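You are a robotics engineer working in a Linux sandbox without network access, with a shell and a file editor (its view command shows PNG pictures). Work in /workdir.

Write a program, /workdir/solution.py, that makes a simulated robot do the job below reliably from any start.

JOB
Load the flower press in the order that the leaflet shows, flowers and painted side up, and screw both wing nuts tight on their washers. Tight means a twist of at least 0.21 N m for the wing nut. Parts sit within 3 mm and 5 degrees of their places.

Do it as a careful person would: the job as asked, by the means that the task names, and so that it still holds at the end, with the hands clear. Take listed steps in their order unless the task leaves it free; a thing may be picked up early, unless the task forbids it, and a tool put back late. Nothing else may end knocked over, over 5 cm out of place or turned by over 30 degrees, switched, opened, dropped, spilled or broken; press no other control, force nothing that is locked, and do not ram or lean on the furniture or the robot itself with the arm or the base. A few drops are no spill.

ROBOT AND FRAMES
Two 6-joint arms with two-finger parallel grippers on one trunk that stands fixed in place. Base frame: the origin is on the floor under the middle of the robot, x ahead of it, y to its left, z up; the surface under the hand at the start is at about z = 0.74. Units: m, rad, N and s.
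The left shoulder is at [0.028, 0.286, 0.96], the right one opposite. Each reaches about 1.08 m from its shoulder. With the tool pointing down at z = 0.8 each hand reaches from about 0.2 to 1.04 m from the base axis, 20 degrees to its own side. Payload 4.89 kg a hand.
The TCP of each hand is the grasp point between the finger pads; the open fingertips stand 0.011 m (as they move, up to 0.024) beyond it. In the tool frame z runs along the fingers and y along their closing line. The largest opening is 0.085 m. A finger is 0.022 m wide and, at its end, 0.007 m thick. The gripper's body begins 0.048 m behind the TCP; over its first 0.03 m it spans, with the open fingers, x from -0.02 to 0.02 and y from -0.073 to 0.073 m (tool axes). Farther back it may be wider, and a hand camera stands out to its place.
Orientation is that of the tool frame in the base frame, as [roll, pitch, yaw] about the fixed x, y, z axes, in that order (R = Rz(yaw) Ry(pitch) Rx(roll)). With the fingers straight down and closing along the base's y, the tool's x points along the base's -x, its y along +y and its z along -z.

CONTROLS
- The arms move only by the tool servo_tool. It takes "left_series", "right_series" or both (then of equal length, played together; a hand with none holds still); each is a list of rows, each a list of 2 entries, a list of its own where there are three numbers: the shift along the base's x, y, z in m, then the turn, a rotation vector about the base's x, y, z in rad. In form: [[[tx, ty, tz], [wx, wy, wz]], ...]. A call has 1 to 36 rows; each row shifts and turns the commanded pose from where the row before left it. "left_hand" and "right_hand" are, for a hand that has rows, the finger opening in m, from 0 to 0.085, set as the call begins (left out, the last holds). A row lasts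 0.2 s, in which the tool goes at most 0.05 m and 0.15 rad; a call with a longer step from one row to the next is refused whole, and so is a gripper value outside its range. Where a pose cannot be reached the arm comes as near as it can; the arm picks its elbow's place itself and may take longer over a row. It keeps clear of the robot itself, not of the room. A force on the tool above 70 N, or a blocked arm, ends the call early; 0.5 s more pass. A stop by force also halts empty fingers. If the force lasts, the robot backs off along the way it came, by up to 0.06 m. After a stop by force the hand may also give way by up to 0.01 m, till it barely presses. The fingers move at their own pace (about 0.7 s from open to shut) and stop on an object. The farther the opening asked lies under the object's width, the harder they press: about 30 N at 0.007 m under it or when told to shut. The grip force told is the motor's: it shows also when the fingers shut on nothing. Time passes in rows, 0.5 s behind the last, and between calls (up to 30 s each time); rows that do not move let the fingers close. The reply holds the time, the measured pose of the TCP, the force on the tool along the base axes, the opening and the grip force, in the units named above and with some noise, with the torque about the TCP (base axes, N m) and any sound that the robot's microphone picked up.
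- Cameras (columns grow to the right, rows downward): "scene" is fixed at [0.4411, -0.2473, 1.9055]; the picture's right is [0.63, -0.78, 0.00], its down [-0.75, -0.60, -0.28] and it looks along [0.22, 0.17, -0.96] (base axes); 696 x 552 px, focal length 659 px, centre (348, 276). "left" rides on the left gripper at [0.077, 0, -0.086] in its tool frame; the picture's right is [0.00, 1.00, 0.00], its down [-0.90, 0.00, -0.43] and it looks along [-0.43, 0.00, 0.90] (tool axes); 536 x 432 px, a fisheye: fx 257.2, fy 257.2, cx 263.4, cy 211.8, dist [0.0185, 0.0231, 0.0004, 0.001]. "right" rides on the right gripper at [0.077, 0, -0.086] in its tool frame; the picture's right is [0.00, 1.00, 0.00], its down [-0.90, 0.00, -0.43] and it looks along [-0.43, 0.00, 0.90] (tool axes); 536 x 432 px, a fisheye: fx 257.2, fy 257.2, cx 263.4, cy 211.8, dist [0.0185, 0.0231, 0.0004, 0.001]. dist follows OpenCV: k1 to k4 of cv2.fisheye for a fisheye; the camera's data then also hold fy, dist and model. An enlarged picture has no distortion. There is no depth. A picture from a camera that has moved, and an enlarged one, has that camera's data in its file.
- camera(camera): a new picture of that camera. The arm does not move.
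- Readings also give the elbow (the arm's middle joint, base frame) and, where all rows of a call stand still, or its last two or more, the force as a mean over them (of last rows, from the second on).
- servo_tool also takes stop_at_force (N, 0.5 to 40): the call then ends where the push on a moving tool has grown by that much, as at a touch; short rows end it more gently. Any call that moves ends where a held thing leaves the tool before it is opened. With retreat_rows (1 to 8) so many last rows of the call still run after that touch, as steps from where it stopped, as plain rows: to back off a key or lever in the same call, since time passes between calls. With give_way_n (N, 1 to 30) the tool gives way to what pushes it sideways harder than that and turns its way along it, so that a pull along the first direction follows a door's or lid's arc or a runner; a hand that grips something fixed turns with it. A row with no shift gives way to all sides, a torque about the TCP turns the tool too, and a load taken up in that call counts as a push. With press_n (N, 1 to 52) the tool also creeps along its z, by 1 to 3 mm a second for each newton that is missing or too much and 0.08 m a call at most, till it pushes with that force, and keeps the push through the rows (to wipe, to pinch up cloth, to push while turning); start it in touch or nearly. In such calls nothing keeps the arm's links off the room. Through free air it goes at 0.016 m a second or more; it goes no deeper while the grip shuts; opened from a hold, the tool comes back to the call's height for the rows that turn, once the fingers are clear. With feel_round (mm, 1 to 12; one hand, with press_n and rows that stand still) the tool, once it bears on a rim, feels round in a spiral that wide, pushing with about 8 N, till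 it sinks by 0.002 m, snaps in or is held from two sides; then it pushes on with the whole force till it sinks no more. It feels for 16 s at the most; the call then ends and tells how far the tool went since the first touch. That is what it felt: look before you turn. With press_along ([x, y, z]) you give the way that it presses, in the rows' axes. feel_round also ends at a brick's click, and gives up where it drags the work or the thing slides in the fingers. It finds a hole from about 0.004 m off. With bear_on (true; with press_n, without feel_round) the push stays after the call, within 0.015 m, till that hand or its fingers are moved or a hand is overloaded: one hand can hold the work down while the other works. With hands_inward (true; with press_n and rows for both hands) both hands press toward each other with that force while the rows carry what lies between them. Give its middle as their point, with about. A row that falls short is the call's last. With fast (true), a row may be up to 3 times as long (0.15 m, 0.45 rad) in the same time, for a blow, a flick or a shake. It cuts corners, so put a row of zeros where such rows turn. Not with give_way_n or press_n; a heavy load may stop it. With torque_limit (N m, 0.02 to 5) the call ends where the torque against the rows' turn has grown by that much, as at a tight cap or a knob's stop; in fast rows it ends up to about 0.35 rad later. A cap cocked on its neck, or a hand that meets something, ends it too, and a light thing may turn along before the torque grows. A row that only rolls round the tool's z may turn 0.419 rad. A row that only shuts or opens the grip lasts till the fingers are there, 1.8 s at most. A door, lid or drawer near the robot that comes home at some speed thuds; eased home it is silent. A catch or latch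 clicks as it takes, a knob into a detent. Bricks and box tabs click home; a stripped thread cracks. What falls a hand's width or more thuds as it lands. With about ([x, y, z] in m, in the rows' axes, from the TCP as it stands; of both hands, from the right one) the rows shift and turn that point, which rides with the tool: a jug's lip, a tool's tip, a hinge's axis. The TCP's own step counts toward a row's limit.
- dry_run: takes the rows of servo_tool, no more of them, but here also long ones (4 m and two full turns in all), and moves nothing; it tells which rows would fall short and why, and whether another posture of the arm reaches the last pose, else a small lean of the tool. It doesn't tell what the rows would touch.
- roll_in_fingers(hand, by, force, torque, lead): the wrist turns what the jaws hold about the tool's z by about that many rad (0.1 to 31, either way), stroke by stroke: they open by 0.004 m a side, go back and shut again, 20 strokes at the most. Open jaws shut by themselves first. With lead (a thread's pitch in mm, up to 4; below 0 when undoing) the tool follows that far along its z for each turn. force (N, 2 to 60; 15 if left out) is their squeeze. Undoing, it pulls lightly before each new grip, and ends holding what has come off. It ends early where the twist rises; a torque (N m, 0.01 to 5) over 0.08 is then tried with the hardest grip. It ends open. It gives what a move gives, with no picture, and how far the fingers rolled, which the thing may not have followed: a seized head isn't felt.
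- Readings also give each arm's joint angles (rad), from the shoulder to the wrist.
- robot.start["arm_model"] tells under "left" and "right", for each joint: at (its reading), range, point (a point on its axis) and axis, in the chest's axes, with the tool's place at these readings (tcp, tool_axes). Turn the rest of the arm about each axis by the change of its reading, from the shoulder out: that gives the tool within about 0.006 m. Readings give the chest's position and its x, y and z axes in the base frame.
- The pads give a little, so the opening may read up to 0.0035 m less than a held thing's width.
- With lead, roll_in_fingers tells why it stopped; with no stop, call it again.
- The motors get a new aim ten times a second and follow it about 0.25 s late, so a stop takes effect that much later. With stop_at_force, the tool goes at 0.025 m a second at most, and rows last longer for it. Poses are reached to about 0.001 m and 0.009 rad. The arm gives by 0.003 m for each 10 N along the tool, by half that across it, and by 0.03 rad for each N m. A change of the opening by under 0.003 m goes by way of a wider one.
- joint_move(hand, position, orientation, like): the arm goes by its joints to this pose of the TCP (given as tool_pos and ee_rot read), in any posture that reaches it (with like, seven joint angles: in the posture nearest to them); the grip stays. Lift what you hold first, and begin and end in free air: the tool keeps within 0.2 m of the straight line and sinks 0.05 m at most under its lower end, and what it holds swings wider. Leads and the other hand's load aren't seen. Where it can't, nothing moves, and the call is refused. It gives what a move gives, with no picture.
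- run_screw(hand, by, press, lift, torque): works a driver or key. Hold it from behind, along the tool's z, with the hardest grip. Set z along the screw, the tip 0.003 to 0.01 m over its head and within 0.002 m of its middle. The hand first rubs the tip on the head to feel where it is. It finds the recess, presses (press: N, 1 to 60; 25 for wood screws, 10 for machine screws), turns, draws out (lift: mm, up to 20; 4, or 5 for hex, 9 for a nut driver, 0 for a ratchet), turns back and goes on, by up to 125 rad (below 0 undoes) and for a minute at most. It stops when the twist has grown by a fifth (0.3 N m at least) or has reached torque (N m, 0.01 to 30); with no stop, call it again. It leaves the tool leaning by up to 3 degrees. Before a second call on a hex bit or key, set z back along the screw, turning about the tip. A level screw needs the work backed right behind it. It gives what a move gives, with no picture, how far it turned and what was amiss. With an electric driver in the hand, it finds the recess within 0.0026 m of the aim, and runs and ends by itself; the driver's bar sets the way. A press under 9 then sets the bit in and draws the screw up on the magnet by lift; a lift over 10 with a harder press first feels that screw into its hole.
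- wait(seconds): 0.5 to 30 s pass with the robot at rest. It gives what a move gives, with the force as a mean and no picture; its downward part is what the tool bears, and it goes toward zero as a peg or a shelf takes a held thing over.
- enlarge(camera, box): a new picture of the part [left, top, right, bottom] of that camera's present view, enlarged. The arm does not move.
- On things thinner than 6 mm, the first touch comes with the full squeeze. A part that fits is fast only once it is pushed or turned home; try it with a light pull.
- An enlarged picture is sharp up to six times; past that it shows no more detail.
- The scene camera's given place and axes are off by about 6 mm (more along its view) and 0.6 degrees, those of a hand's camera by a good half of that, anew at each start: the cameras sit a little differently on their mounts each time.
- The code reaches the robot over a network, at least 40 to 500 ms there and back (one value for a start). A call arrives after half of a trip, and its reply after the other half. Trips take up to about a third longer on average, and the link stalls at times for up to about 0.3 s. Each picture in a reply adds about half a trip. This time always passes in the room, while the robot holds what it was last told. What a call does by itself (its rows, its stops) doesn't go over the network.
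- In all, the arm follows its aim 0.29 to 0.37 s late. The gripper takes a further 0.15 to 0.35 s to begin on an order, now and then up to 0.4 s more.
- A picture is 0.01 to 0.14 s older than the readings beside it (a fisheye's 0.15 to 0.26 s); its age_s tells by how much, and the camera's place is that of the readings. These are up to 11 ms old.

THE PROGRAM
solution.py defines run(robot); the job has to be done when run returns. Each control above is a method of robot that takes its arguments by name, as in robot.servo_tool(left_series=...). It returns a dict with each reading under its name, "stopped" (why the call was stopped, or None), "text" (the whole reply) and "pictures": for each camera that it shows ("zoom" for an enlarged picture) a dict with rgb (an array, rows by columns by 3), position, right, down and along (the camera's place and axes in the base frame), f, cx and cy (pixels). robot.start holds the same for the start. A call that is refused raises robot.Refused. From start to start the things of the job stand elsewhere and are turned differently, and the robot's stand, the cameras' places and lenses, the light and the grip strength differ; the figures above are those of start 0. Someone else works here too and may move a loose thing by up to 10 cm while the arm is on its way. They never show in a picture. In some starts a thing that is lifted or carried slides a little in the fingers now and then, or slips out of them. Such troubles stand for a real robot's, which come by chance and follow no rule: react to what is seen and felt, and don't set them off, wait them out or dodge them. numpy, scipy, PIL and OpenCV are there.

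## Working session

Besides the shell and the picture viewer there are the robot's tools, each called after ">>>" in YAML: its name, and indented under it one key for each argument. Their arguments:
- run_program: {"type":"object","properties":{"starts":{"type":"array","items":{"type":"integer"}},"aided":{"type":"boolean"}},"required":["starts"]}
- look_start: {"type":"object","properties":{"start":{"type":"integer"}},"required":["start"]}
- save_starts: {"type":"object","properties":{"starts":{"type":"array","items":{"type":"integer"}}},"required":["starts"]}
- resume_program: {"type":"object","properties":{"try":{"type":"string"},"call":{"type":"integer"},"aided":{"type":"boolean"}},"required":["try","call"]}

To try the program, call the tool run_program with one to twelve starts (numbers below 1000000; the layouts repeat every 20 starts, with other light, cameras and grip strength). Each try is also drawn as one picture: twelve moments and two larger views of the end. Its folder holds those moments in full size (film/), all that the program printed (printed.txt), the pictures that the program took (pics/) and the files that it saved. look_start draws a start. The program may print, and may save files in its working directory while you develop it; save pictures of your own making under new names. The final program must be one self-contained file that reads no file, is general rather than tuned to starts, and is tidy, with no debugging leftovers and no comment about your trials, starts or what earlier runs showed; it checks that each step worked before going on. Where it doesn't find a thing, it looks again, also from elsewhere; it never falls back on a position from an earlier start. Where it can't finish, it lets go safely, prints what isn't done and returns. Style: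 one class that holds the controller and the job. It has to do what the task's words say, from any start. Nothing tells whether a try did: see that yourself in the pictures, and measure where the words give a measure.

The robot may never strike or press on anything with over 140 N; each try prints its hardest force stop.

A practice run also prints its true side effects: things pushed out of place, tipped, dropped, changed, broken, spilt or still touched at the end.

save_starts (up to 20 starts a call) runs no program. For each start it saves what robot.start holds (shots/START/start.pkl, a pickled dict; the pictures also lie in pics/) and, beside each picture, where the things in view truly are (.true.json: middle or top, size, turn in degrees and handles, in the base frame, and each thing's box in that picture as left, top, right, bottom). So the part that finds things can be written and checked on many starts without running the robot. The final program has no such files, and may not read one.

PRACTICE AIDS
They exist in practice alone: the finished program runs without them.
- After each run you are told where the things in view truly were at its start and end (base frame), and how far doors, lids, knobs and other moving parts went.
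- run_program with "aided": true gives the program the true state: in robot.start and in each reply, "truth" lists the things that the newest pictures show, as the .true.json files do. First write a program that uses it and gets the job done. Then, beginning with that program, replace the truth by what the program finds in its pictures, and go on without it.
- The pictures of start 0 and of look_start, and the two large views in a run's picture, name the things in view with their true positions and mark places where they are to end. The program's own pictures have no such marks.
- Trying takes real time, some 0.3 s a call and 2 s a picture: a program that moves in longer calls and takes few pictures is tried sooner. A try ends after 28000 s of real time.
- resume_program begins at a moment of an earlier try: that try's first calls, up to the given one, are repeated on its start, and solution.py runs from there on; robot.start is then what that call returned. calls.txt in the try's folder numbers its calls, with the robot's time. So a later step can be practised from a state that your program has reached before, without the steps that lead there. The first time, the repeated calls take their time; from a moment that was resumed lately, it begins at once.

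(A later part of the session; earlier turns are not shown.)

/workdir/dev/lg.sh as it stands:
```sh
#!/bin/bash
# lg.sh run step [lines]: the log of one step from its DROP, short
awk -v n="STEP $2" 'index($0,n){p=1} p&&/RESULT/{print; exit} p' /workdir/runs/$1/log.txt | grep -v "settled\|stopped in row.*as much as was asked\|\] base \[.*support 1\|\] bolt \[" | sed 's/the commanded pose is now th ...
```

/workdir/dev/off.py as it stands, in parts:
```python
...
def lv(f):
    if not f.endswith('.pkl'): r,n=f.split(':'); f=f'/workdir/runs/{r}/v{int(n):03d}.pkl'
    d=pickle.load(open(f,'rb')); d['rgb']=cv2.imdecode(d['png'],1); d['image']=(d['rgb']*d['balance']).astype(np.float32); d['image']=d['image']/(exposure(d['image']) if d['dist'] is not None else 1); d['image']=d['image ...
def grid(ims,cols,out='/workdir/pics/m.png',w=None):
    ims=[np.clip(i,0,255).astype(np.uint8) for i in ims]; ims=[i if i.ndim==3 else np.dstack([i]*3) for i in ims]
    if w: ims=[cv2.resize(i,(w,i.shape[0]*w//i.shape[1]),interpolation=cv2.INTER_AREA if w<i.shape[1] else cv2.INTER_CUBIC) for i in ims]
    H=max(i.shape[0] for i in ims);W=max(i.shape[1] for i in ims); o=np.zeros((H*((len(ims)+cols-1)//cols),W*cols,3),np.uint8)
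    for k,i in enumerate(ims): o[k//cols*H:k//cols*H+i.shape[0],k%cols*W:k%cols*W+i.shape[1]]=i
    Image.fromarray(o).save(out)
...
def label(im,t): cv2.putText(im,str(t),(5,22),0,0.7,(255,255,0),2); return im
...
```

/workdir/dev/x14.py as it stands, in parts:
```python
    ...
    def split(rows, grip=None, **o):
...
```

>>> run_program:
  starts: [160,161,162,163,164,165,166,167,168,169,170,171]
  aided: true

```text
start 160: the program ran to its end; ended at 433 s after 231 calls; force stops 0; side effects: none; picture: runs/035_start160/film.png
truly, at the start (base frame, m): flower press base middle [0.777, -0.057, 0.77], turned 37.0 degrees; corrugated spacer middle [0.726, 0.104, 0.764], turned -3.0 degrees; flower blotter middle [0.73, 0.182, 0.763], turned -3.0 degrees; pink blotter middle [0.719, -0.217, 0.763], turned -2.0 degrees; corrugated spacer middle [0.716, -0.295, 0.764], turned -2.0 degrees; flower blotter middle [0.709, -0.451, 0.763], turned -2.0 degrees; pink blotter middle [0.739, 0.338, 0.763], turned -3.0 degrees; corrugated spacer middle [0.735, 0.26, 0.764], turned -3.0 degrees; press top board middle [0.713, -0.373, 0.767], turned -2.0 degrees; washer middle [0.609, 0.128, 0.762], turned -93.0 degrees; washer middle [0.6, -0.229, 0.762], turned -92.0 degrees; wing nut middle [0.741, 0.455, 0.749], turned -106.0 degrees; wing nut middle [0.768, -0.568, 0.749], turned -155.0 degrees; spacer tray middle [0.692, -0.333, 0.753], turned -92.0 degrees; blotter tray middle [0.711, 0.222, 0.753], turned -93.0 degrees
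truly, at the end (base frame, m): flower press base middle [0.777, -0.057, 0.77], turned 37.0 degrees; corrugated spacer middle [0.726, 0.093, 0.763], turned -3.0 degrees; pink blotter middle [0.719, -0.217, 0.763], turned -2.0 degrees; corrugated spacer middle [0.716, -0.295, 0.764], turned -2.0 degrees; flower blotter middle [0.709, -0.451, 0.763], turned -2.0 degrees; pink blotter middle [0.777, -0.057, 0.764], turned 37.0 degrees; corrugated spacer middle [0.778, -0.058, 0.759], turned 37.0 degrees; press top board middle [0.713, -0.373, 0.767], turned -2.0 degrees; washer middle [0.609, 0.132, 0.762], turned -93.0 degrees; washer middle [0.6, -0.229, 0.762], turned -92.0 degrees; wing nut middle [0.741, 0.455, 0.749], turned -106.0 degrees; wing nut middle [0.768, -0.568, 0.749], turned -155.0 degrees; spacer tray middle [0.692, -0.333, 0.753], turned -92.0 degrees; flower press leaflet middle [1.0, -0.016, 0.873], turned -88.0 degrees; blotter tray middle [0.71, 0.226, 0.753], turned -93.0 degrees

start 161: the program ran to its end; ended at 348 s after 193 calls; force stops 0; side effects: none; picture: runs/035_start161/film.png
truly, at the start (base frame, m): flower press base middle [0.622, -0.094, 0.77], turned 161.0 degrees; corrugated spacer middle [0.655, 0.136, 0.764], turned 20.0 degrees; flower blotter middle [0.628, 0.21, 0.763], turned 20.0 degrees; pink blotter middle [0.661, -0.268, 0.763], turned -15.0 degrees; corrugated spacer middle [0.641, -0.343, 0.764], turned -15.0 degrees; flower blotter middle [0.601, -0.494, 0.763], turned -15.0 degrees; pink blotter middle [0.575, 0.356, 0.763], turned 20.0 degrees; corrugated spacer middle [0.601, 0.283, 0.764], turned 20.0 degrees; press top board middle [0.621, -0.419, 0.766], turned -15.0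 degrees; washer middle [0.538, 0.112, 0.762], turned -70.0 degrees; washer middle [0.543, -0.254, 0.762], turned -105.0 degrees; wing nut middle [0.484, 0.238, 0.757], turned 89.0 degrees; wing nut middle [0.481, -0.444, 0.757], turned 147.0 degrees; blotter tray middle [0.594, 0.239, 0.753], turned -70.0 degrees; spacer tray middle [0.61, -0.375, 0.753], turned -105.0 degrees; flower press leaflet middle [0.909, -0.164, 0.873], turned -84.0 degrees
truly, at the end (base frame, m): flower press base middle [0.622, -0.094, 0.77], turned 161.0 degrees; corrugated spacer middle [0.66, 0.123, 0.763], turned 20.0 degrees; flower blotter middle [0.63, -0.064, 0.761], turned -19.0 degrees; pink blotter middle [0.661, -0.268, 0.763], turned -15.0 degrees; corrugated spacer middle [0.641, -0.343, 0.764], turned -15.0 degrees; flower blotter middle [0.601, -0.494, 0.763], turned -15.0 degrees; pink blotter middle [0.574, 0.355, 0.763], turned 20.0 degrees; corrugated spacer middle [0.622, -0.094, 0.759], turned -18.0 degrees; press top board middle [0.621, -0.419, 0.766], turned -15.0 degrees; washer middle [0.538, 0.112, 0.762], turned -70.0 degrees; washer middle [0.543, -0.254, 0.762], turned -105.0 degrees; wing nut middle [0.484, 0.238, 0.757], turned 89.0 degrees; wing nut middle [0.481, -0.444, 0.757], turned 147.0 degrees; blotter tray middle [0.594, 0.239, 0.753], turned -70.0 degrees; spacer tray middle [0.61, -0.375, 0.753], turned -105.0 degrees; flower press leaflet middle [0.909, -0.164, 0.873], turned -84.0 degrees

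start 162: the program ran to its end; ended at 887 s after 432 calls; force stops 0; side effects: none; picture: runs/035_start162/film.png
truly, at the start (base frame, m): flower press base middle [0.606, -0.099, 0.77], turned -168.0 degrees; corrugated spacer middle [0.654, 0.082, 0.764], turned -8.0 degrees; flower blotter middle [0.665, 0.159, 0.763], turned -8.0 degrees; pink blotter middle [0.674, -0.305, 0.763], turned -1.0 degrees; corrugated spacer middle [0.674, -0.383, 0.764], turned -1.0 degrees; flower blotter middle [0.672, -0.539, 0.763], turned -1.0 degrees; pink blotter middle [0.687, 0.314, 0.763], turned -8.0 degrees; corrugated spacer middle [0.676, 0.236, 0.764], turned -8.0 degrees; press top board middle [0.673, -0.461, 0.767], turned -1.0 degrees; washer middle [0.54, 0.115, 0.762], turned -98.0 degrees; washer middle [0.556, -0.32, 0.762], turned -91.0 degrees; wing nut middle [0.456, -0.016, 0.749], turned -22.0 degrees; wing nut middle [0.739, -0.221, 0.749], turned -142.0 degrees; blotter tray middle [0.649, 0.201, 0.753], turned -98.0 degrees; spacer tray middle [0.651, -0.421, 0.753], turned -91.0 degrees; flower press leaflet middle [0.931, -0.153, 0.873], turned -97.0 degrees
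truly, at the end (base frame, m): flower press base middle [0.607, -0.1, 0.77], turned -168.0 degrees; corrugated spacer middle [0.654, 0.081, 0.764], turned -8.0 degrees; flower blotter middle [0.607, -0.101, 0.762], turned 12.0 degrees; pink blotter middle [0.674, -0.305, 0.763], turned -1.0 degrees; corrugated spacer middle [0.674, -0.383, 0.764], turned -1.0 degrees; flower blotter middle [0.672, -0.539, 0.763], turned -1.0 degrees; pink blotter middle [0.654, -0.015, 0.741], turned 9.0 degrees; corrugated spacer middle [0.607, -0.101, 0.759], turned 12.0 degrees; press top board middle [0.673, -0.461, 0.767], turned -1.0 degrees; washer middle [0.54, 0.115, 0.762], turned -98.0 degrees; washer middle [0.556, -0.32, 0.762], turned -91.0 degrees; wing nut middle [0.456, -0.016, 0.749], turned -22.0 degrees; wing nut middle [0.739, -0.221, 0.749], turned -142.0 degrees; blotter tray middle [0.649, 0.201, 0.753], turned -98.0 degrees; flower press leaflet middle [0.931, -0.153, 0.873], turned -97.0 degrees; spacer tray middle [0.651, -0.421, 0.753], turned -91.0 degrees

start 163: the program ran to its end; ended at 992 s after 543 calls; force stops 0; side effects: none; picture: runs/035_start163/film.png
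truly, at the start (base frame, m): flower press base middle [0.71, -0.023, 0.77], turned 156.0 degrees; corrugated spacer middle [0.672, 0.15, 0.764], turned 7.0 degrees; flower blotter middle [0.662, 0.228, 0.763], turned 7.0 degrees; pink blotter middle [0.71, -0.253, 0.763], turned -19.0 degrees; corrugated spacer middle [0.685, -0.326, 0.764], turned -19.0 degrees; flower blotter middle [0.635, -0.474, 0.763], turned -19.0 degrees; pink blotter middle [0.643, 0.382, 0.763], turned 7.0 degrees; corrugated spacer middle [0.653, 0.305, 0.764], turned 7.0 degrees; press top board middle [0.66, -0.4, 0.767], turned -19.0 degrees; washer middle [0.553, 0.153, 0.762], turned -83.0 degrees; washer middle [0.593, -0.231, 0.762], turned -109.0 degrees; wing nut middle [0.543, -0.093, 0.749], turned -100.0 degrees; wing nut middle [0.515, 0.05, 0.749], turned -170.0 degrees; blotter tray middle [0.636, 0.264, 0.753], turned -83.0 degrees; spacer tray middle [0.652, -0.356, 0.753], turned -109.0 degrees
truly, at the end (base frame, m): flower press base middle [0.709, -0.023, 0.77], turned 157.0 degrees; corrugated spacer middle [0.709, -0.023, 0.767], turned -23.0 degrees; flower blotter middle [0.708, -0.024, 0.762], turned -23.0 degrees; pink blotter middle [0.71, -0.023, 0.771], turned -23.0 degrees; corrugated spacer middle [0.709, -0.023, 0.774], turned -23.0 degrees; pink blotter middle [0.71, -0.022, 0.764], turned -23.0 degrees; corrugated spacer middle [0.709, -0.023, 0.759], turned -23.0 degrees; press top board middle [0.709, -0.024, 0.781], turned -23.0 degrees; washer middle [0.544, 0.164, 0.762], turned -85.0 degrees; washer middle [0.593, -0.231, 0.762], turned -109.0 degrees; wing nut middle [0.543, -0.093, 0.749], turned -100.0 degrees; wing nut middle [0.515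, 0.05, 0.749], turned -170.0 degrees; spacer tray middle [0.652, -0.356, 0.753], turned -109.0 degrees; flower press leaflet middle [0.959, -0.136, 0.873], turned -89.0 degrees; blotter tray middle [0.629, 0.272, 0.753], turned -85.0 degrees

start 164: the program ran to its end; ended at 489 s after 271 calls; force stops 0; side effects: none; picture: runs/035_start164/film.png
truly, at the start (base frame, m): flower press base middle [0.658, 0.087, 0.77], turned 165.0 degrees; corrugated spacer middle [0.664, 0.235, 0.764], turned -7.0 degrees; flower blotter middle [0.674, 0.312, 0.763], turned -7.0 degrees; pink blotter middle [0.632, -0.092, 0.763], turned 17.0 degrees; corrugated spacer middle [0.655, -0.166, 0.764], turned 17.0 degrees; flower blotter middle [0.702, -0.315, 0.763], turned 17.0 degrees; pink blotter middle [0.693, 0.467, 0.763], turned -7.0 degrees; corrugated spacer middle [0.683, 0.39, 0.764], turned -7.0 degrees; press top board middle [0.679, -0.241, 0.767], turned 17.0 degrees; washer middle [0.549, 0.266, 0.762], turned -97.0 degrees; washer middle [0.524, -0.143, 0.762], turned -73.0 degrees; wing nut middle [0.542, 0.304, 0.757], turned 143.0 degrees; wing nut middle [0.566, -0.269, 0.757], turned -37.0 degrees; spacer tray middle [0.646, -0.21, 0.753], turned -73.0 degrees; blotter tray middle [0.657, 0.354, 0.753], turned -97.0 degrees; flower press leaflet middle [0.969, 0.156, 0.873], turned -88.0 degrees
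truly, at the end (base frame, m): flower press base middle [0.658, 0.087, 0.77], turned 165.0 degrees; corrugated spacer middle [0.666, 0.235, 0.764], turned -7.0 degrees; flower blotter middle [0.669, 0.33, 0.762], turned -14.0 degrees; pink blotter middle [0.632, -0.092, 0.763], turned 17.0 degrees; corrugated spacer middle [0.655, -0.166, 0.764], turned 17.0 degrees; flower blotter middle [0.702, -0.315, 0.763], turned 17.0 degrees; pink blotter middle [0.694, 0.467, 0.763], turned -7.0 degrees; corrugated spacer middle [0.695, 0.349, 0.758], turned -7.0 degrees; press top board middle [0.679, -0.241, 0.767], turned 17.0 degrees; washer middle [0.551, 0.266, 0.762], turned -97.0 degrees; washer middle [0.524, -0.143, 0.762], turned -73.0 degrees; wing nut middle [0.544, 0.304, 0.757], turned 142.0 degrees; wing nut middle [0.566, -0.269, 0.757], turned -37.0 degrees; blotter tray middle [0.658, 0.354, 0.753], turned -97.0 degrees; flower press leaflet middle [0.969, 0.156, 0.873], turned -88.0 degrees; spacer tray middle [0.646, -0.21, 0.753], turned -73.0 degrees

start 165: the program ran to its end; ended at 516 s after 300 calls; force stops 0; side effects: none; picture: runs/035_start165/film.png
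truly, at the start (base frame, m): flower press base middle [0.575, -0.084, 0.77], turned -174.0 degrees; corrugated spacer middle [0.627, 0.167, 0.764], turned -3.0 degrees; flower blotter middle [0.632, 0.245, 0.763], turned -3.0 degrees; pink blotter middle [0.655, -0.244, 0.763], turned -10.0 degrees; corrugated spacer middle [0.641, -0.321, 0.764], turned -10.0 degrees; flower blotter middle [0.614, -0.475, 0.763], turned -10.0 degrees; pink blotter middle [0.641, 0.401, 0.763], turned -3.0 degrees; corrugated spacer middle [0.636, 0.323, 0.764], turned -3.0 degrees; press top board middle [0.627, -0.398, 0.767], turned -10.0 degrees; washer middle [0.51, 0.191, 0.762], turned -93.0 degrees; washer middle [0.536, -0.24, 0.762], turned -100.0 degrees; wing nut middle [0.424, 0.202, 0.749], turned 117.0 degrees; wing nut middle [0.424, -0.277, 0.749], turned 111.0 degrees; blotter tray middle [0.612, 0.285, 0.753], turned -93.0 degrees; spacer tray middle [0.613, -0.356, 0.753], turned -100.0 degrees; flower press leaflet middle [0.909, 0.028, 0.873], turned -95.0 degrees
truly, at the end (base frame, m): flower press base middle [0.575, -0.083, 0.77], turned -173.0 degrees; corrugated spacer middle [0.574, -0.083, 0.759], turned 6.0 degrees; flower blotter middle [0.574, -0.082, 0.762], turned 7.0 degrees; pink blotter middle [0.655, -0.244, 0.763], turned -10.0 degrees; corrugated spacer middle [0.641, -0.321, 0.764], turned -10.0 degrees; flower blotter middle [0.614, -0.475, 0.763], turned -10.0 degrees; pink blotter middle [0.572, 0.367, 0.758], turned 3.0 degrees; corrugated spacer middle [0.584, -0.014, 0.751], turned 7.0 degrees; press top board middle [0.627, -0.398, 0.767], turned -10.0 degrees; washer middle [0.506, 0.186, 0.762], turned -91.0 degrees; washer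 middle [0.536, -0.24, 0.762], turned -100.0 degrees; wing nut middle [0.424, 0.202, 0.749], turned 117.0 degrees; wing nut middle [0.424, -0.277, 0.749], turned 111.0 degrees; spacer tray middle [0.613, -0.356, 0.753], turned -100.0 degrees; blotter tray middle [0.604, 0.283, 0.753], turned -91.0 degrees; flower press leaflet middle [0.909, 0.028, 0.873], turned -95.0 degrees

start 166: the program ran to its end; ended at 561 s after 331 calls; force stops 0; side effects: none; picture: runs/035_start166/film.png
truly, at the start (base frame, m): flower press base middle [0.761, -0.079, 0.77], turned 165.0 degrees; corrugated spacer middle [0.741, 0.128, 0.764], turned 9.0 degrees; flower blotter middle [0.729, 0.205, 0.763], turned 9.0 degrees; pink blotter middle [0.749, -0.262, 0.763], turned -6.0 degrees; corrugated spacer middle [0.741, -0.34, 0.764], turned -6.0 degrees; flower blotter middle [0.726, -0.495, 0.763], turned -6.0 degrees; pink blotter middle [0.704, 0.359, 0.763], turned 9.0 degrees; corrugated spacer middle [0.716, 0.282, 0.764], turned 9.0 degrees; press top board middle [0.734, -0.418, 0.767], turned -6.0 degrees; washer middle [0.622, 0.126, 0.762], turned -81.0 degrees; washer middle [0.63, -0.268, 0.762], turned -96.0 degrees; wing nut middle [0.563, -0.009, 0.749], turned 157.0 degrees; wing nut middle [0.564, -0.141, 0.749], turned -29.0 degrees; spacer tray middle [0.716, -0.377, 0.753], turned -96.0 degrees; blotter tray middle [0.701, 0.24, 0.753], turned -81.0 degrees
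truly, at the end (base frame, m): flower press base middle [0.76, -0.078, 0.77], turned 165.0 degrees; corrugated spacer middle [0.76, -0.078, 0.759], turned -15.0 degrees; flower blotter middle [0.76, -0.079, 0.762], turned -16.0 degrees; pink blotter middle [0.759, -0.078, 0.771], turned -15.0 degrees; corrugated spacer middle [0.76, -0.079, 0.774], turned -16.0 degrees; flower blotter middle [0.76, -0.079, 0.77], turned -15.0 degrees; pink blotter middle [0.761, -0.078, 0.764], turned -15.0 degrees; corrugated spacer middle [0.76, -0.078, 0.767], turned -15.0 degrees; press top board middle [0.761, -0.079, 0.781], turned -15.0 degrees; washer middle [0.622, 0.126, 0.762], turned -81.0 degrees; washer middle [0.63, -0.268, 0.762], turned -96.0 degrees; wing nut middle [0.563, -0.009, 0.749], turned 157.0 degrees; wing nut middle [0.564, -0.141, 0.749], turned -29.0 degrees; spacer tray middle [0.716, -0.377, 0.753], turned -96.0 degrees; flower press leaflet middle [1.001, -0.015, 0.873], turned -97.0 degrees; blotter tray middle [0.701, 0.24, 0.753], turned -81.0 degrees

start 167: the program ran to its end; ended at 439 s after 261 calls; force stops 0; side effects: none; picture: runs/035_start167/film.png
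truly, at the start (base frame, m): flower press base middle [0.651, 0.041, 0.77], turned 36.0 degrees; corrugated spacer middle [0.642, 0.217, 0.764], turned -1.0 degrees; flower blotter middle [0.644, 0.295, 0.763], turned -1.0 degrees; pink blotter middle [0.661, -0.221, 0.763], turned 2.0 degrees; corrugated spacer middle [0.663, -0.299, 0.764], turned 2.0 degrees; flower blotter middle [0.667, -0.455, 0.763], turned 2.0 degrees; pink blotter middle [0.647, 0.451, 0.763], turned -1.0 degrees; corrugated spacer middle [0.646, 0.373, 0.764], turned -1.0 degrees; press top board middle [0.665, -0.377, 0.767], turned 2.0 degrees; washer middle [0.525, 0.236, 0.762], turned -91.0 degrees; washer middle [0.543, -0.241, 0.762], turned -88.0 degrees; wing nut middle [0.442, 0.333, 0.749], turned 151.0 degrees; wing nut middle [0.456, -0.027, 0.749], turned 137.0 degrees; blotter tray middle [0.623, 0.334, 0.753], turned -91.0 degrees; spacer tray middle [0.642, -0.338, 0.753], turned -88.0 degrees; flower press leaflet middle [0.897, 0.075, 0.873], turned -91.0 degrees
truly, at the end (base frame, m): flower press base middle [0.651, 0.039, 0.77], turned 36.0 degrees; corrugated spacer middle [0.644, 0.207, 0.763], turned -1.0 degrees; flower blotter middle [0.65, 0.04, 0.762], turned 36.0 degrees; pink blotter middle [0.661, -0.221, 0.763], turned 2.0 degrees; corrugated spacer middle [0.663, -0.299, 0.764], turned 2.0 degrees; flower blotter middle [0.667, -0.455, 0.763], turned 2.0 degrees; pink blotter middle [0.65, 0.039, 0.764], turned 35.0 degrees; corrugated spacer middle [0.65, 0.04, 0.759], turned 36.0 degrees; press top board middle [0.665, -0.377, 0.767], turned 2.0 degrees; washer middle [0.526, 0.242, 0.762], turned -90.0 degrees; washer middle [0.543, -0.241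, 0.762], turned -88.0 degrees; wing nut middle [0.442, 0.333, 0.749], turned 151.0 degrees; wing nut middle [0.456, -0.027, 0.749], turned 137.0 degrees; flower press leaflet middle [0.897, 0.075, 0.873], turned -91.0 degrees; spacer tray middle [0.642, -0.338, 0.753], turned -88.0 degrees; blotter tray middle [0.623, 0.339, 0.753], turned -91.0 degrees

start 168: the program ran to its end; ended at 644 s after 343 calls; force stops 0; side effects: none; picture: runs/035_start168/film.png
truly, at the start (base frame, m): flower press base middle [0.762, 0.029, 0.77], turned -71.0 degrees; corrugated spacer middle [0.734, 0.211, 0.764], turned -5.0 degrees; flower blotter middle [0.741, 0.289, 0.763], turned -5.0 degrees; pink blotter middle [0.709, -0.139, 0.763], turned 2.0 degrees; corrugated spacer middle [0.711, -0.217, 0.764], turned 2.0 degrees; flower blotter middle [0.715, -0.373, 0.763], turned 2.0 degrees; pink blotter middle [0.754, 0.445, 0.763], turned -5.0 degrees; corrugated spacer middle [0.747, 0.367, 0.764], turned -5.0 degrees; press top board middle [0.713, -0.295, 0.766], turned 2.0 degrees; washer middle [0.618, 0.238, 0.762], turned -95.0 degrees; washer middle [0.591, -0.16, 0.762], turned -88.0 degrees; wing nut middle [0.655, -0.055, 0.749], turned -156.0 degrees; wing nut middle [0.552, -0.204, 0.749], turned 60.0 degrees; blotter tray middle [0.722, 0.33, 0.753], turned -95.0 degrees; spacer tray middle [0.69, -0.257, 0.753], turned -88.0 degrees
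truly, at the end (base frame, m): flower press base middle [0.763, 0.028, 0.77], turned -71.0 degrees; corrugated spacer middle [0.762, 0.028, 0.767], turned -71.0 degrees; flower blotter middle [0.763, 0.028, 0.762], turned -70.0 degrees; pink blotter middle [0.762, 0.028, 0.771], turned -71.0 degrees; corrugated spacer middle [0.763, 0.027, 0.774], turned -70.0 degrees; flower blotter middle [0.762, 0.028, 0.77], turned -71.0 degrees; corrugated spacer middle [0.763, 0.028, 0.759], turned -70.0 degrees; press top board middle [0.764, 0.029, 0.781], turned -71.0 degrees; washer middle [0.618, 0.238, 0.762], turned -95.0 degrees; washer middle [0.592, -0.161, 0.762], turned -89.0 degrees; wing nut middle [0.655, -0.055, 0.749], turned -156.0 degrees; wing nut middle [0.552, -0.204, 0.749], turned 60.0 degrees; flower press leaflet middle [1.026, 0.075, 0.873], turned -90.0 degrees; blotter tray middle [0.722, 0.33, 0.753], turned -95.0 degrees; spacer tray middle [0.69, -0.258, 0.753], turned -89.0 degrees

start 169: the program ran to its end; ended at 802 s after 419 calls; force stops 0; side effects: none; picture: runs/035_start169/film.png
truly, at the start (base frame, m): flower press base middle [0.622, -0.058, 0.77], turned -171.0 degrees; corrugated spacer middle [0.607, 0.086, 0.764], turned -7.0 degrees; flower blotter middle [0.616, 0.163, 0.763], turned -7.0 degrees; pink blotter middle [0.601, -0.263, 0.763], turned 12.0 degrees; corrugated spacer middle [0.618, -0.339, 0.764], turned 12.0 degrees; flower blotter middle [0.651, -0.491, 0.763], turned 12.0 degrees; pink blotter middle [0.633, 0.318, 0.763], turned -7.0 degrees; corrugated spacer middle [0.624, 0.24, 0.764], turned -7.0 degrees; press top board middle [0.635, -0.415, 0.767], turned 12.0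 degrees; washer middle [0.491, 0.116, 0.762], turned -97.0 degrees; washer middle [0.49, -0.305, 0.762], turned -78.0 degrees; wing nut middle [0.708, 0.406, 0.749], turned 23.0 degrees; wing nut middle [0.681, -0.152, 0.749], turned -168.0 degrees; blotter tray middle [0.598, 0.204, 0.753], turned -97.0 degrees; spacer tray middle [0.605, -0.382, 0.753], turned -78.0 degrees; flower press leaflet middle [0.891, 0.019, 0.873], turned -87.0 degrees
truly, at the end (base frame, m): flower press base middle [0.622, -0.058, 0.77], turned -171.0 degrees; corrugated spacer middle [0.622, -0.058, 0.762], turned 9.0 degrees; flower blotter middle [0.616, 0.163, 0.763], turned -7.0 degrees; pink blotter middle [0.601, -0.263, 0.763], turned 12.0 degrees; corrugated spacer middle [0.618, -0.339, 0.764], turned 12.0 degrees; flower blotter middle [0.651, -0.491, 0.763], turned 12.0 degrees; pink blotter middle [0.633, 0.318, 0.763], turned -7.0 degrees; corrugated spacer middle [0.626, -0.024, 0.759], turned 7.0 degrees; press top board middle [0.635, -0.415, 0.767], turned 12.0 degrees; washer middle [0.491, 0.116, 0.762], turned -97.0 degrees; washer middle [0.49, -0.305, 0.762], turned -78.0 degrees; wing nut middle [0.708, 0.406, 0.749], turned 23.0 degrees; wing nut middle [0.681, -0.152, 0.749], turned -168.0 degrees; blotter tray middle [0.598, 0.204, 0.753], turned -97.0 degrees; spacer tray middle [0.605, -0.382, 0.753], turned -78.0 degrees; flower press leaflet middle [0.891, 0.019, 0.873], turned -87.0 degrees

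start 170: the program ran to its end; ended at 703 s after 439 calls; force stops 0; side effects: none; picture: runs/035_start170/film.png
truly, at the start (base frame, m): flower press base middle [0.573, -0.051, 0.77], turned -87.0 degrees; corrugated spacer middle [0.608, 0.132, 0.764], turned 8.0 degrees; flower blotter middle [0.597, 0.209, 0.763], turned 8.0 degrees; pink blotter middle [0.562, -0.213, 0.763], turned 1.0 degrees; corrugated spacer middle [0.563, -0.291, 0.764], turned 1.0 degrees; flower blotter middle [0.565, -0.447, 0.763], turned 1.0 degrees; pink blotter middle [0.574, 0.364, 0.763], turned 8.0 degrees; corrugated spacer middle [0.585, 0.286, 0.764], turned 8.0 degrees; press top board middle [0.564, -0.369, 0.767], turned 1.0 degrees; washer middle [0.489, 0.132, 0.762], turned -82.0 degrees; washer middle [0.444, -0.232, 0.762], turned -89.0 degrees; wing nut middle [0.469, -0.011, 0.749], turned -130.0 degrees; wing nut middle [0.609, -0.553, 0.749], turned 81.0 degrees; spacer tray middle [0.542, -0.33, 0.753], turned -89.0 degrees; blotter tray middle [0.569, 0.245, 0.753], turned -82.0 degrees; flower press leaflet middle [0.87, -0.01, 0.873], turned -101.0 degrees
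truly, at the end (base frame, m): flower press base middle [0.572, -0.049, 0.77], turned -87.0 degrees; corrugated spacer middle [0.572, -0.05, 0.767], turned -87.0 degrees; flower blotter middle [0.573, -0.049, 0.762], turned -87.0 degrees; pink blotter middle [0.572, -0.048, 0.772], turned -87.0 degrees; corrugated spacer middle [0.641, -0.035, 0.751], turned -88.0 degrees; flower blotter middle [0.572, -0.05, 0.77], turned -87.0 degrees; pink blotter middle [0.572, -0.05, 0.764], turned -87.0 degrees; corrugated spacer middle [0.573, -0.049, 0.759], turned -87.0 degrees; press top board middle [0.564, -0.369, 0.766], turned 1.0 degrees; washer middle [0.489, 0.132, 0.762], turned -82.0 degrees; wing nut middle [0.469, -0.011, 0.749], turned -130.0 degrees; wing nut middle [0.609, -0.553, 0.749], turned 81.0 degrees; flower press leaflet middle [0.87, -0.01, 0.873], turned -101.0 degrees; blotter tray middle [0.569, 0.245, 0.753], turned -82.0 degrees; spacer tray middle [0.542, -0.33, 0.753], turned -89.0 degrees

start 171: the program ran to its end; ended at 398 s after 237 calls; force stops 0; side effects: none; picture: runs/035_start171/film.png
truly, at the start (base frame, m): flower press base middle [0.43, -0.117, 0.77], turned -79.0 degrees; corrugated spacer middle [0.61, 0.07, 0.764], turned 10.0 degrees; flower blotter middle [0.597, 0.147, 0.763], turned 10.0 degrees; pink blotter middle [0.549, -0.345, 0.763], turned 13.0 degrees; corrugated spacer middle [0.566, -0.421, 0.764], turned 13.0 degrees; flower blotter middle [0.601, -0.573, 0.763], turned 13.0 degrees; pink blotter middle [0.571, 0.301, 0.763], turned 10.0 degrees; corrugated spacer middle [0.584, 0.224, 0.764], turned 10.0 degrees; press top board middle [0.584, -0.497, 0.767], turned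 13.0 degrees; washer middle [0.491, 0.067, 0.762], turned -80.0 degrees; washer middle [0.438, -0.388, 0.762], turned -77.0 degrees; wing nut middle [0.658, -0.163, 0.749], turned 38.0 degrees; wing nut middle [0.632, -0.227, 0.749], turned -63.0 degrees; blotter tray middle [0.569, 0.182, 0.753], turned -80.0 degrees; spacer tray middle [0.554, -0.464, 0.753], turned -77.0 degrees; flower press leaflet middle [0.847, -0.191, 0.873], turned -90.0 degrees
truly, at the end (base frame, m): flower press base middle [0.43, -0.117, 0.77], turned -79.0 degrees; corrugated spacer middle [0.611, 0.078, 0.766], turned 9.0 degrees; flower blotter middle [0.429, -0.117, 0.762], turned -79.0 degrees; pink blotter middle [0.549, -0.345, 0.763], turned 13.0 degrees; corrugated spacer middle [0.566, -0.421, 0.764], turned 13.0 degrees; flower blotter middle [0.601, -0.573, 0.763], turned 13.0 degrees; pink blotter middle [0.407, -0.102, 0.764], turned -56.0 degrees; corrugated spacer middle [0.43, -0.116, 0.759], turned -79.0 degrees; press top board middle [0.584, -0.497, 0.767], turned 13.0 degrees; washer middle [0.491, 0.067, 0.762], turned -80.0 degrees; washer middle [0.438, -0.388, 0.762], turned -77.0 degrees; wing nut middle [0.658, -0.163, 0.749], turned 38.0 degrees; wing nut middle [0.632, -0.227, 0.749], turned -63.0 degrees; blotter tray middle [0.569, 0.182, 0.753], turned -80.0 degrees; spacer tray middle [0.554, -0.464, 0.753], turned -77.0 degrees; flower press leaflet middle [0.847, -0.191, 0.873], turned -90.0 degrees
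```

```bash
cd /workdir; for s in $(seq 160 171); do echo "== $s: $(grep -h RESULT runs/035_start$s/log.txt | grep -v 'plain OK 1 ' | sed 's/.*RESULT//' | tr '\n' ';')"; done
```

```text
== 160:  1 spacer dropped OK 2 69; 2 flower blotter dropped OK 3 111; 4 spacer dropped FAIL 12 165;
== 161:  1 spacer dropped OK 2 76; 2 flower blotter dropped OK 1 28; 3 pink blotter dropped FAIL 12 190;
== 162:  1 spacer dropped OK 2 118; 2 flower blotter dropped OK 2 72; 3 pink blotter dropped FAIL 12 642;
== 163:  1 spacer dropped OK 4 144; 3 pink blotter dropped OK 3 333; 5 flower blotter dropped OK 2 76; 6 pink blotter dropped OK 2 62; 7 spacer dropped OK 3 199; 8 top board dropped OK 2 59;
== 164:  1 spacer dropped FAIL 12 442;
== 165:  1 spacer dropped OK 2 61; 3 pink blotter dropped FAIL 12 369;
== 166:  1 spacer dropped OK 2 59; 2 flower blotter dropped OK 2 56; 3 pink blotter dropped OK 2 59; 4 spacer dropped OK 2 91; 6 pink blotter dropped OK 2 135;
== 167:  1 spacer dropped OK 2 55; 2 flower blotter dropped OK 4 139; 4 spacer plain FAIL 12 164;
== 168:  2 flower blotter dropped OK 3 107; 3 pink blotter dropped OK 3 119; 4 spacer dropped OK 2 80; 5 flower blotter dropped OK 2 88; 6 pink blotter dropped OK 2 74;
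== 169:  1 spacer dropped FAIL 2 749;
== 170:  3 pink blotter dropped OK 3 91; 4 spacer dropped OK 2 64; 5 flower blotter dropped OK 2 63; 6 pink blotter dropped OK 2 63; 7 spacer dropped FAIL 12 312;
== 171:  2 flower blotter dropped OK 2 66; 3 pink blotter dropped OK 2 51; 4 spacer plain FAIL 12 200;
```

```bash
cd /workdir; echo == 161; dev/lg.sh 035_start161 "layer 2" 12; echo == 171;  dev/lg.sh 035_start171 "layer 3" 24; echo; awk '/STEP layer 4/{p=1} p' runs/035_start171/log.txt | grep -v "settled\|as much as" | cut -c1-160 | head -14;  echo == 167; awk '/STEP layer 4/{p=1} p' runs/035_start167/log.txt | grep -v "settled\|as much as" | cut -c1-160 | head -14; echo == 160; dev/lg.sh 035_start160 "layer 4" 14
```

```text
== 161
[82 v26] DROP 12 14 [0.6299, -0.0458, 0.8263]
[83 v26] SETBACK the part has slipped out of the fingers
[87 v27] base [ 0.6212 -0.093   0.756 ] -0.3237 support 0.76 3
[87 v27] placed [  0.5   0.3   0.5 -20.7 -11.6   3.3] support 0.48 colour 0.32
[87 v27] RESULT 2 flower blotter dropped OK 1 28
== 171
[109 v34] DROP 11 18 [0.5066, 0.0912, 0.8254]
[110 v34] SETBACK the part has slipped out of the fingers
[114 v35] base [ 0.43   -0.1165  0.756 ] -1.3744 support 0.98 3
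[114 v35] placed [ 0.2 -0.5 -1.3  0.4  7.9 -1.5] support 0.91 colour 0.0
[116 v36] pink blotter [([0.497, 0.062, 0.764], -0.73, 0.85)]
[118 v37] pink blotter [([0.497, 0.062, 0.764], -0.73, 0.83)]
[118 v37] sheet [0.4957 0.0635 0.766 ] -0.715 tilt [0.035 0.033] support 0.95 colour 1.0
[123 v37] take depth 0.0092 along 0 lean 0.0
[124 v37] grip 0.0528 25.9 [-1.1, -2.4, 5.5] [-0.27  0.   10.43]
[126 v38] held [10.52  0.37 11.87] [-7. 14.  3.] support 0.35
[126 v38] base [ 0.43   -0.1164  0.756 ] -1.3739 support 0.88 1
[128 v38]  5 (left hand): the held thing left the tool; [0.4302, -0.1161, 0.8086]
[128 v38] SETBACK the part has slipped out of the fingers
[132 v39] base [ 0.4297 -0.1166  0.756 ] -1.3732 support 0.81 3
[132 v39] placed [ 0.2 -0.5 -1.   2.1  8.5 -3.1] support 0.72 colour 0.68
[132 v39] RESULT 3 pink blotter dropped OK 2 51

[132 198s v39] STEP layer 4 spacer
[134 200s v40] spacer [([0.613, 0.077, 0.766], 0.16, 0.55), ([0.579, 0.211, 0.766], 0.21, 0.4), ([0.601, 0.139, 0.766], 0.16, 0.4)]
[136 202s v41] spacer [([0.615, 0.077, 0.766], 0.16, 0.62)]
[136 202s v41] sheet [0.6121 0.0779 0.7692] 0.142 tilt [-0.011 -0.3  ] support 0.77 colour 0.92
[140 215s v41] take depth 0.0109 along 0 lean 0.3
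[141 217s v41] grip 0.054 32.1 [-0.5, 1.7, 4.9] [0.27 0.   8.32]
[143 221s v42] held [ 0.83  0.29 10.53] [  7. -21.  -4.] support 0.74
[143 221s v42] base [ 0.4299 -0.1167  0.756 ] -1.3747 support 0.46 1
[143 221s v42] SETBACK the press base has moved
[151 234s v43] base [ 0.4298 -0.1166  0.756 ] -1.3718 support 0.79 3
[151 234s v43] placed [ 0.2 -0.4 -5.7  1.4  5.2 -4.1] support 0.75 colour 0.0
[153 238s v44] spacer [([0.614, 0.066, 0.766], 0.16, 0.46)]
[155 241s v45] spacer [([0.614, 0.076, 0.766], 0.16, 0.61)]
[155 241s v45] sheet [0.6118 0.0786 0.7665] 0.138 tilt [ 0.02  -0.321] support 0.85 colour 0.95
== 167
[171 275s v45] STEP layer 4 spacer
[173 278s v46] spacer [([0.646, 0.206, 0.766], -0.05, 0.66)]
[175 281s v47] spacer [([0.646, 0.206, 0.766], -0.05, 0.59)]
[175 281s v47] sheet [0.6438 0.2058 0.7659] -0.015 tilt [0.011 0.321] support 0.86 colour 0.93
[178 288s v47] take depth -0.0003 along 0 lean 0.33
[182 296s v47] tipped: short 0.0046
[183 297s v47] grip 0.0498 1.5 [0.2, 0.6, 3.7] [12.44  0.   19.88]
[183 297s v47] SETBACK the part has slipped out of the fingers
[187 302s v48] base [0.6508 0.0392 0.756 ] 0.6199 support 0.99 3
[187 302s v48] placed [-0.2 -0.2 -3.1  0.5  2.5 -7.9] support 0.78 colour 0.0
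[189 305s v49] spacer [([0.644, 0.207, 0.766], 0.0, 0.81)]
[191 307s v50] spacer [([0.646, 0.207, 0.766], 0.0, 0.7)]
[191 307s v50] sheet [0.6441 0.2051 0.7647] -0.024 tilt [0.011 0.384] support 0.75 colour 0.93
[196 321s v50] take depth 0.0013 along -0.04 lean 0.39
== 160
```

```bash
cd /workdir; cat > dev/lg2.sh <<'E'
#!/bin/bash
# lg2.sh run step lines: the essentials of one step
awk -v n="STEP $2" 'index($0,n){p=1} p&&/RESULT/{print; exit} p' /workdir/runs/$1/log.txt | grep -v "settled\|stopped in row.*as much as was asked\|\] base \[.*support \(1\|0.[89]\)\|\] bolt \[\|placed.*colour 0.0$\|\] [a-z ]* \[(\[" | sed 's/the commanded pose is now the.*\[/[/; s/stopped: stopped in row//; s/ [0-9]*s v/ v/; s/the part has slipped out of the fingers/slip/; s/^\[[0-9]* /[/' | cut -c1-120 | head -${3:-30}
E
chmod +x dev/lg2.sh; for a in "160:layer 4" "167:layer 4" "161:layer 3" "162:layer 3"; do echo "== $a"; dev/lg2.sh 035_start${a%%:*} "${a#*:}" 26; done
```

```text
== 160:layer 4
[v42] STEP layer 4 spacer
[v44] sheet [0.7263 0.0882 0.7652] -0.059 tilt [-0.006  0.459] support 0.81 colour 0.97
[v44] take depth 0.0029 along 0 lean 0.36
[v44] tipped: short 0.0039
[v44] grip 0.0565 15.9 [-0.3, -3.6, 4.0] [ 9.46  0.   15.5 ]
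[v44] SETBACK slip
[v47] sheet [0.7263 0.0904 0.764 ] -0.059 tilt [0.004 0.12 ] support 0.75 colour 0.97
[v47] take depth 0.012 along -0.04 lean 0.12
[v47] grip 0.0568 23.9 [-0.1, -2.5, 0.5] [-40.57   0.     7.06]
[v47] SETBACK slip
[v50] sheet [0.7263 0.0908 0.7636] -0.059 tilt [0.005 0.101] support 0.73 colour 0.97
[v50] take depth 0.011 along 0.04 lean 0.1
[v50] grip 0.0567 24.0 [0.1, -3.0, 0.5] [40.44  0.    8.21]
[v50] SETBACK slip
[v53] sheet [0.7261 0.0914 0.764 ] -0.059 tilt [0.004 0.12 ] support 0.74 colour 0.97
[v53] take depth 0.0111 along -0.07 lean 0.12
[v53] grip 0.0568 24.0 [0.4, -3.1, 0.0] [-70.73   0.     7.71]
[v53] SETBACK slip
[v56] sheet [0.7259 0.0921 0.7642] -0.061 tilt [0.004 0.121] support 0.74 colour 0.98
[v56] take depth 0.0115 along 0.07 lean 0.12
[v56] grip 0.0568 23.9 [0.4, -2.0, 1.3] [69.73  0.    7.46]
[v56] SETBACK slip
[v57] SETBACK harness: enough
[v57] SETBACK harness: enough
[v57] SETBACK harness: enough
[v57] SETBACK harness: enough
== 167:layer 4
[v45] STEP layer 4 spacer
[v47] sheet [0.6438 0.2058 0.7659] -0.015 tilt [0.011 0.321] support 0.86 colour 0.93
[v47] take depth -0.0003 along 0 lean 0.33
[v47] tipped: short 0.0046
[v47] grip 0.0498 1.5 [0.2, 0.6, 3.7] [12.44  0.   19.88]
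[v47] SETBACK slip
[v50] sheet [0.6441 0.2051 0.7647] -0.024 tilt [0.011 0.384] support 0.75 colour 0.93
[v50] take depth 0.0013 along -0.04 lean 0.39
[v50] tipped: short 0.0025
[v50] grip 0.0588 31.3 [-1.5, -2.9, 2.4] [-25.28   0.    34.36]
[v50] SETBACK slip
[v53] sheet [0.6442 0.2064 0.7656] -0.022 tilt [-0.004  0.426] support 0.84 colour 0.93
[v53] take depth 0.0021 along 0.04 lean 0.4
[v53] tipped: short 0.006
[v53] grip 0.0512 5.6 [-2.6, 0.3, 7.1] [48.6   0.    4.09]
[v54] SETBACK slip
[v57] sheet [0.6447 0.2064 0.7639] -0.019 tilt [0.004 0.122] support 0.72 colour 0.94
[v57] take depth 0.0122 along -0.07 lean 0.12
[v57] grip 0.0571 34.9 [0.8, -1.0, -0.7] [-71.02   0.     6.96]
[v57] SETBACK slip
[v60] sheet [0.6445 0.2068 0.7641] -0.019 tilt [0.002 0.132] support 0.69 colour 0.94
[v60] take depth 0.0112 along 0.07 lean 0.13
[v60] grip 0.0568 34.6 [1.1, 0.3, 0.3] [69.46  0.    7.27]
[v60] SETBACK slip
[v61] SETBACK harness: enough
[v61] SETBACK harness: enough
== 161:layer 3
[v27] STEP layer 3 pink blotter
[v28] pink blotter []
[v30] sheet [0.5747 0.3567 0.7634] 0.349 tilt [-0.001  0.003] support 0.94 colour 1.0
[v30] take depth 0.0094 along 0 lean 0.0
[v30] grip 0.0537 32.1 [0.3, 0.2, -0.2] [-0.38  0.    9.41]
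[v30] DROP 2 18 [0.5743, 0.3558, 0.7805]
[v30] SETBACK slip
[v31] base [ 0.6212 -0.0928  0.756 ] -0.3241 support 0.76 3
[v33] sheet [0.5746 0.3562 0.7633] 0.351 tilt [-0.001  0.007] support 0.94 colour 1.0
[v33] take depth 0.0098 along -0.04 lean 0.0
[v33] grip 0.0534 32.6 [-0.1, 0.1, 1.0] [-39.88   0.     9.01]
[v34] held [-39.61  -0.05   9.55] [3. 5. 2.] support 0.73
[v34] base [ 0.6211 -0.0931  0.756 ] -0.3242 support 0.57 1
[v34] SETBACK the press base has moved
[v35] base [ 0.6211 -0.0932  0.756 ] -0.324 support 0.76 3
[v37] sheet [0.5742 0.3552 0.7635] 0.349 tilt [ 0.004 -0.002] support 0.95 colour 1.0
[v37] take depth 0.0105 along -0.04 lean 0.0
[v37] grip 0.0537 31.5 [0.8, 0.3, 0.7] [-39.34   0.     8.46]
[v38] held [-39.86   0.52   8.44] [1. 6. 4.] support 0.71
[v38] base [ 0.6222 -0.0935  0.756 ] -0.3246 support 0.57 1
[v38] SETBACK the press base has moved
[v39] base [ 0.6212 -0.0931  0.756 ] -0.3244 support 0.76 3
[v41] sheet [0.574  0.3554 0.7635] 0.341 tilt [0.    0.007] support 0.94 colour 1.0
[v41] take depth 0.0091 along -0.04 lean 0.0
[v41] grip 0.054 32.6 [-0.8, -0.4, 0.1] [-39.57   0.     9.39]
[v42] held [-39.75   0.27   9.54] [ 6. -2.  6.] support 0.72
== 162:layer 3
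[v34] STEP layer 3 pink blotter
[v36] sheet [0.6868 0.3136 0.7637] -0.14 tilt [0.001 0.001] support 0.94 colour 1.0
[v36] take depth 0.009 along 0 lean 0.0
[v36] grip 0.054 34.7 [-0.2, -0.2, 0.3] [-0.2  0.   9.7]
[v36] DROP 14 18 [0.6276, 0.0127, 0.8277]
[v36] SETBACK slip
[v40] sheet [ 0.6221 -0.0185  0.742 ] 0.174 tilt [-0.004 -0.011] support 0.94 colour 1.0
[v40] take depth -0.0151 along 0 lean 0.0
[v40] take depth -0.0151 along -0.04 lean 0.0
[v40] take depth -0.0152 along 0.04 lean 0.0
[v40] take depth -0.0148 along -0.07 lean 0.0
[v40] take depth -0.0152 along 0.07 lean 0.0
[v40] pushed -1 0.0002 [ 0.0279  0.     -0.0004] [0.1, -0.1, 0.3]
[v42] sheet [ 0.5974 -0.023   0.7417] 0.172 tilt [-0.002 -0.002] support 0.94 colour 1.0
[v42] take depth -0.0152 along 0 lean 0.0
[v42] take depth -0.0151 along -0.04 lean 0.0
[v42] take depth -0.0154 along 0.04 lean 0.0
[v42] take depth -0.015 along -0.07 lean 0.0
[v42] take depth -0.0154 along 0.07 lean 0.0
[v42] pushed -1 0.0005 [ 0.0039  0.0003 -0.0004] [-0.9, -0.5, 1.0]
[v43] sheet [ 0.5925 -0.024   0.7417] 0.174 tilt [-0.003  0.003] support 0.94 colour 1.0
[v43] take depth -0.0153 along 0 lean 0.0
[v43] take depth -0.0152 along -0.04 lean 0.0
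[v43] take depth -0.0151 along 0.04 lean 0.0
[v43] take depth -0.0154 along -0.07 lean 0.0
[v43] take depth -0.0153 along 0.07 lean 0.0
```

```bash
cd /workdir; for a in "164:layer 1" "165:layer 3" "169:layer 1" "170:layer 7"; do echo "== $a"; dev/lg2.sh 035_start${a%%:*} "${a#*:}" 200 | awk '/DROP/{p=1} p' | awk '/take depth/{printf "%s%s/%s ", (t?"":"take "), $4, $6; t=1; next} {if(t)print ""; t=0; print}' | head -20; done
cat > dev/t43.py <<'E'
from off import *
ims=[]
for r,n in (('160',47),('167',47),('161',27),('171',39),('162',40),('164',0),('165',0),('169',0),('170',0)):
    if n==0:
        L=[l for l in open(f'/workdir/runs/035_start{r}/log.txt') if '] sheet [' in l]; n=int(L[-1].split('v')[1].split(']')[0])
    v=lv(f'035_start{r}:{n}'); ims.append(label(np.clip(v['image'],0,255).astype(np.uint8).copy(),f'{r}:{n}'))
grid(ims,3,w=430)
E
cd dev; python3 t43.py
```

```text
== 164:layer 1
[v18] DROP 6 14 [0.6812, 0.3541, 0.8278]
[v18] SETBACK slip
[v19] placed [  0.2  -0.6  -2.3 -22.2 -15.9 -22.4] support 0.26 colour 0.73
[v21] sheet [0.6807 0.3366 0.7627] -0.122 tilt [-0.01  -0.362] support 0.72 colour 0.97
take -0.0081/0 -0.0077/-0.04 -0.0087/0.04 -0.0075/-0.07 -0.0086/0.07 
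[v21] pushed -1 0.0008 [ 0.0213 -0.0007 -0.0013] [-0.1, -2.0, 0.8]
[v22] sheet [0.673  0.3494 0.7624] -0.102 tilt [-0.036 -0.309] support 0.76 colour 0.96
take -0.0104/0 -0.0089/-0.04 -0.0115/0.04 -0.008/-0.07 -0.0126/0.07 
[v22] pushed -1 -0.0 [ 0.0277 -0.0005 -0.0005] [0.1, 0.8, 0.5]
[v24] sheet [0.6485 0.3551 0.7612] -0.122 tilt [-0.024 -0.187] support 0.77 colour 0.95
take -0.0076/0 -0.0092/-0.04 -0.0083/0.04 0.0084/-0.07 
[v24] grip 0.0463 0.9 [-0.3, 1.0, 2.3] [-70.49   0.    12.13]
[v24] SETBACK slip
[v25] placed [ -0.5   0.5  -3.5 -12.6 -36.5  -3.1] support 0.24 colour 0.74
[v27] sheet [0.6466 0.3537 0.761 ] -0.14 tilt [-0.011 -0.301] support 0.8 colour 0.96
take -0.0111/0 -0.0107/-0.04 -0.0114/0.04 -0.0119/0.07 
[v27] pushed -1 0.0005 [ 0.0026 -0.001  -0.0005] [-2.4, 1.6, 3.5]
[v28] sheet [0.6438 0.3556 0.7611] -0.12 tilt [-0.018 -0.2  ] support 0.77 colour 0.96
take -0.0079/0 -0.0105/-0.04 -0.0087/0.04 -0.0092/0.07 
[v28] pushed -1 0.0007 [ 0.0012  0.     -0.0011] [-0.5, -0.4, 1.3]
== 165:layer 3
[v33] DROP 5 18 [0.6414, 0.4007, 0.8263]
[v33] SETBACK slip
[v34] base [ 0.5745 -0.0832  0.756 ] 0.1203 support 0.77 3
[v34] placed [-0.1  0.7 -1.5  0.9  9.  -2.8] support 0.89 colour 0.01
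[v36] sheet [0.6371 0.3638 0.7566] -0.043 tilt [0.01  0.284] support 1.0 colour 1.0
take -0.0146/0 -0.0149/-0.04 -0.0147/0.04 -0.0177/-0.07 -0.0144/0.07 
[v36] pushed -1 0.0004 [ 0.028   0.0001 -0.0003] [0.5, -0.1, -0.4]
[v38] sheet [0.6111 0.3626 0.7576] -0.058 tilt [-0.009  0.09 ] support 0.83 colour 1.0
take -0.0078/0 -0.0071/-0.04 -0.0079/0.04 0.0069/-0.07 
[v38] grip 0.0486 11.8 [-1.3, 2.9, 10.3] [-69.4    0.    15.18]
[v38]  4 (left hand): the held thing left the tool; [0.542, 0.3676, 0.7773]
[v38] SETBACK slip
[v39] base [ 0.5747 -0.0833  0.756 ] 0.1187 support 0.77 3
[v41] sheet [0.6108 0.3624 0.7567] -0.038 tilt [0.004 0.285] support 0.97 colour 1.0
take -0.0128/0 -0.0169/-0.04 -0.014/0.04 -0.0141/0.07 
[v41] pushed -1 0.0009 [ 0.0278 -0.0004 -0.0005] [-0.1, 0.3, 0.4]
[v43] sheet [0.5855 0.3633 0.7561] -0.055 tilt [0.006 0.269] support 0.92 colour 1.0
take -0.0146/0 -0.0142/0.04 -0.0006/-0.07 
[v43] tipped: short 0.0044
[v43] grip 0.0534 19.0 [-1.7, 2.8, 3.0] [-52.73   0.    46.91]
== 169:layer 1
[v18] DROP 11 14 [0.6253, 0.0276, 0.8235]
[v18] SETBACK slip
[v19] base [ 0.6219 -0.0575  0.756 ] 0.1502 support 0.63 3
[v19] base [ 0.6218 -0.0577  0.7555] 0.1499 support 0.66 3
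[v20] base contrast [ 0.622 -0.058] 0.6
[v21] base [ 0.622  -0.0574  0.7555] 0.1501 support 0.66 3
[v22] base contrast [ 0.622 -0.06 ] 0.59
[v23] base [ 0.6218 -0.0577  0.7556] 0.1501 support 0.66 3
[v23] base contrast [ 0.842 -0.09 ] 0.46
[v25] base contrast [ 0.62  -0.058] 0.54
[v26] base [ 0.6218 -0.0576  0.7556] 0.15 support 0.66 3
[v26] base contrast [0.36  0.254] 0.48
[v27] base contrast [ 0.62 -0.06] 0.57
[v28] base [ 0.6219 -0.0578  0.7555] 0.1503 support 0.66 3
[v28] base contrast [ 0.36 -0.21] 0.47
[v29] base contrast [ 0.622 -0.058] 0.56
[v30] base [ 0.6221 -0.0577  0.7557] 0.1501 support 0.66 3
[v30] base contrast [0.616 0.088] 0.47
[v31] base contrast [ 0.618 -0.04 ] 0.51
[v32] base [ 0.6216 -0.0574  0.756 ] 0.1499 support 0.66 3
== 170:layer 7
[v69] DROP 16 18 [0.5834, -0.073, 0.8252]
[v69] SETBACK slip
[v70] base [ 0.5726 -0.0509  0.756 ] -1.5255 support 0.7 3
[v70] base [ 0.5725 -0.0508  0.7557] -1.5256 support 0.7 3
[v70] base [ 0.5725 -0.0508  0.7557] -1.5256 support 0.7 3
[v71] base contrast [ 0.574 -0.05 ] 0.87
[v72] base [ 0.5728 -0.0508  0.7559] -1.5256 support 0.7 3
[v72] base contrast [ 0.57  -0.206] 0.47
[v73] base contrast [ 0.574 -0.05 ] 0.86
[v74] base [ 0.5725 -0.0508  0.7556] -1.5249 support 0.7 3
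[v74] base contrast [ 0.57  -0.212] 0.51
[v75] base contrast [ 0.572 -0.05 ] 0.86
[v76] base [ 0.5726 -0.0508  0.7558] -1.5246 support 0.7 3
[v77] base contrast [ 0.572 -0.05 ] 0.85
[v78] base [ 0.5727 -0.0508  0.7557] -1.5255 support 0.7 3
[v79] base contrast [ 0.624 -0.256] 0.5
[v80] base contrast [ 0.574 -0.05 ] 0.86
[v81] base [ 0.5726 -0.051   0.7558] -1.5252 support 0.7 3
[v82] base contrast [ 0.572 -0.05 ] 0.82
[v83] base [ 0.5725 -0.0508  0.7559] -1.525 support 0.7 3
```

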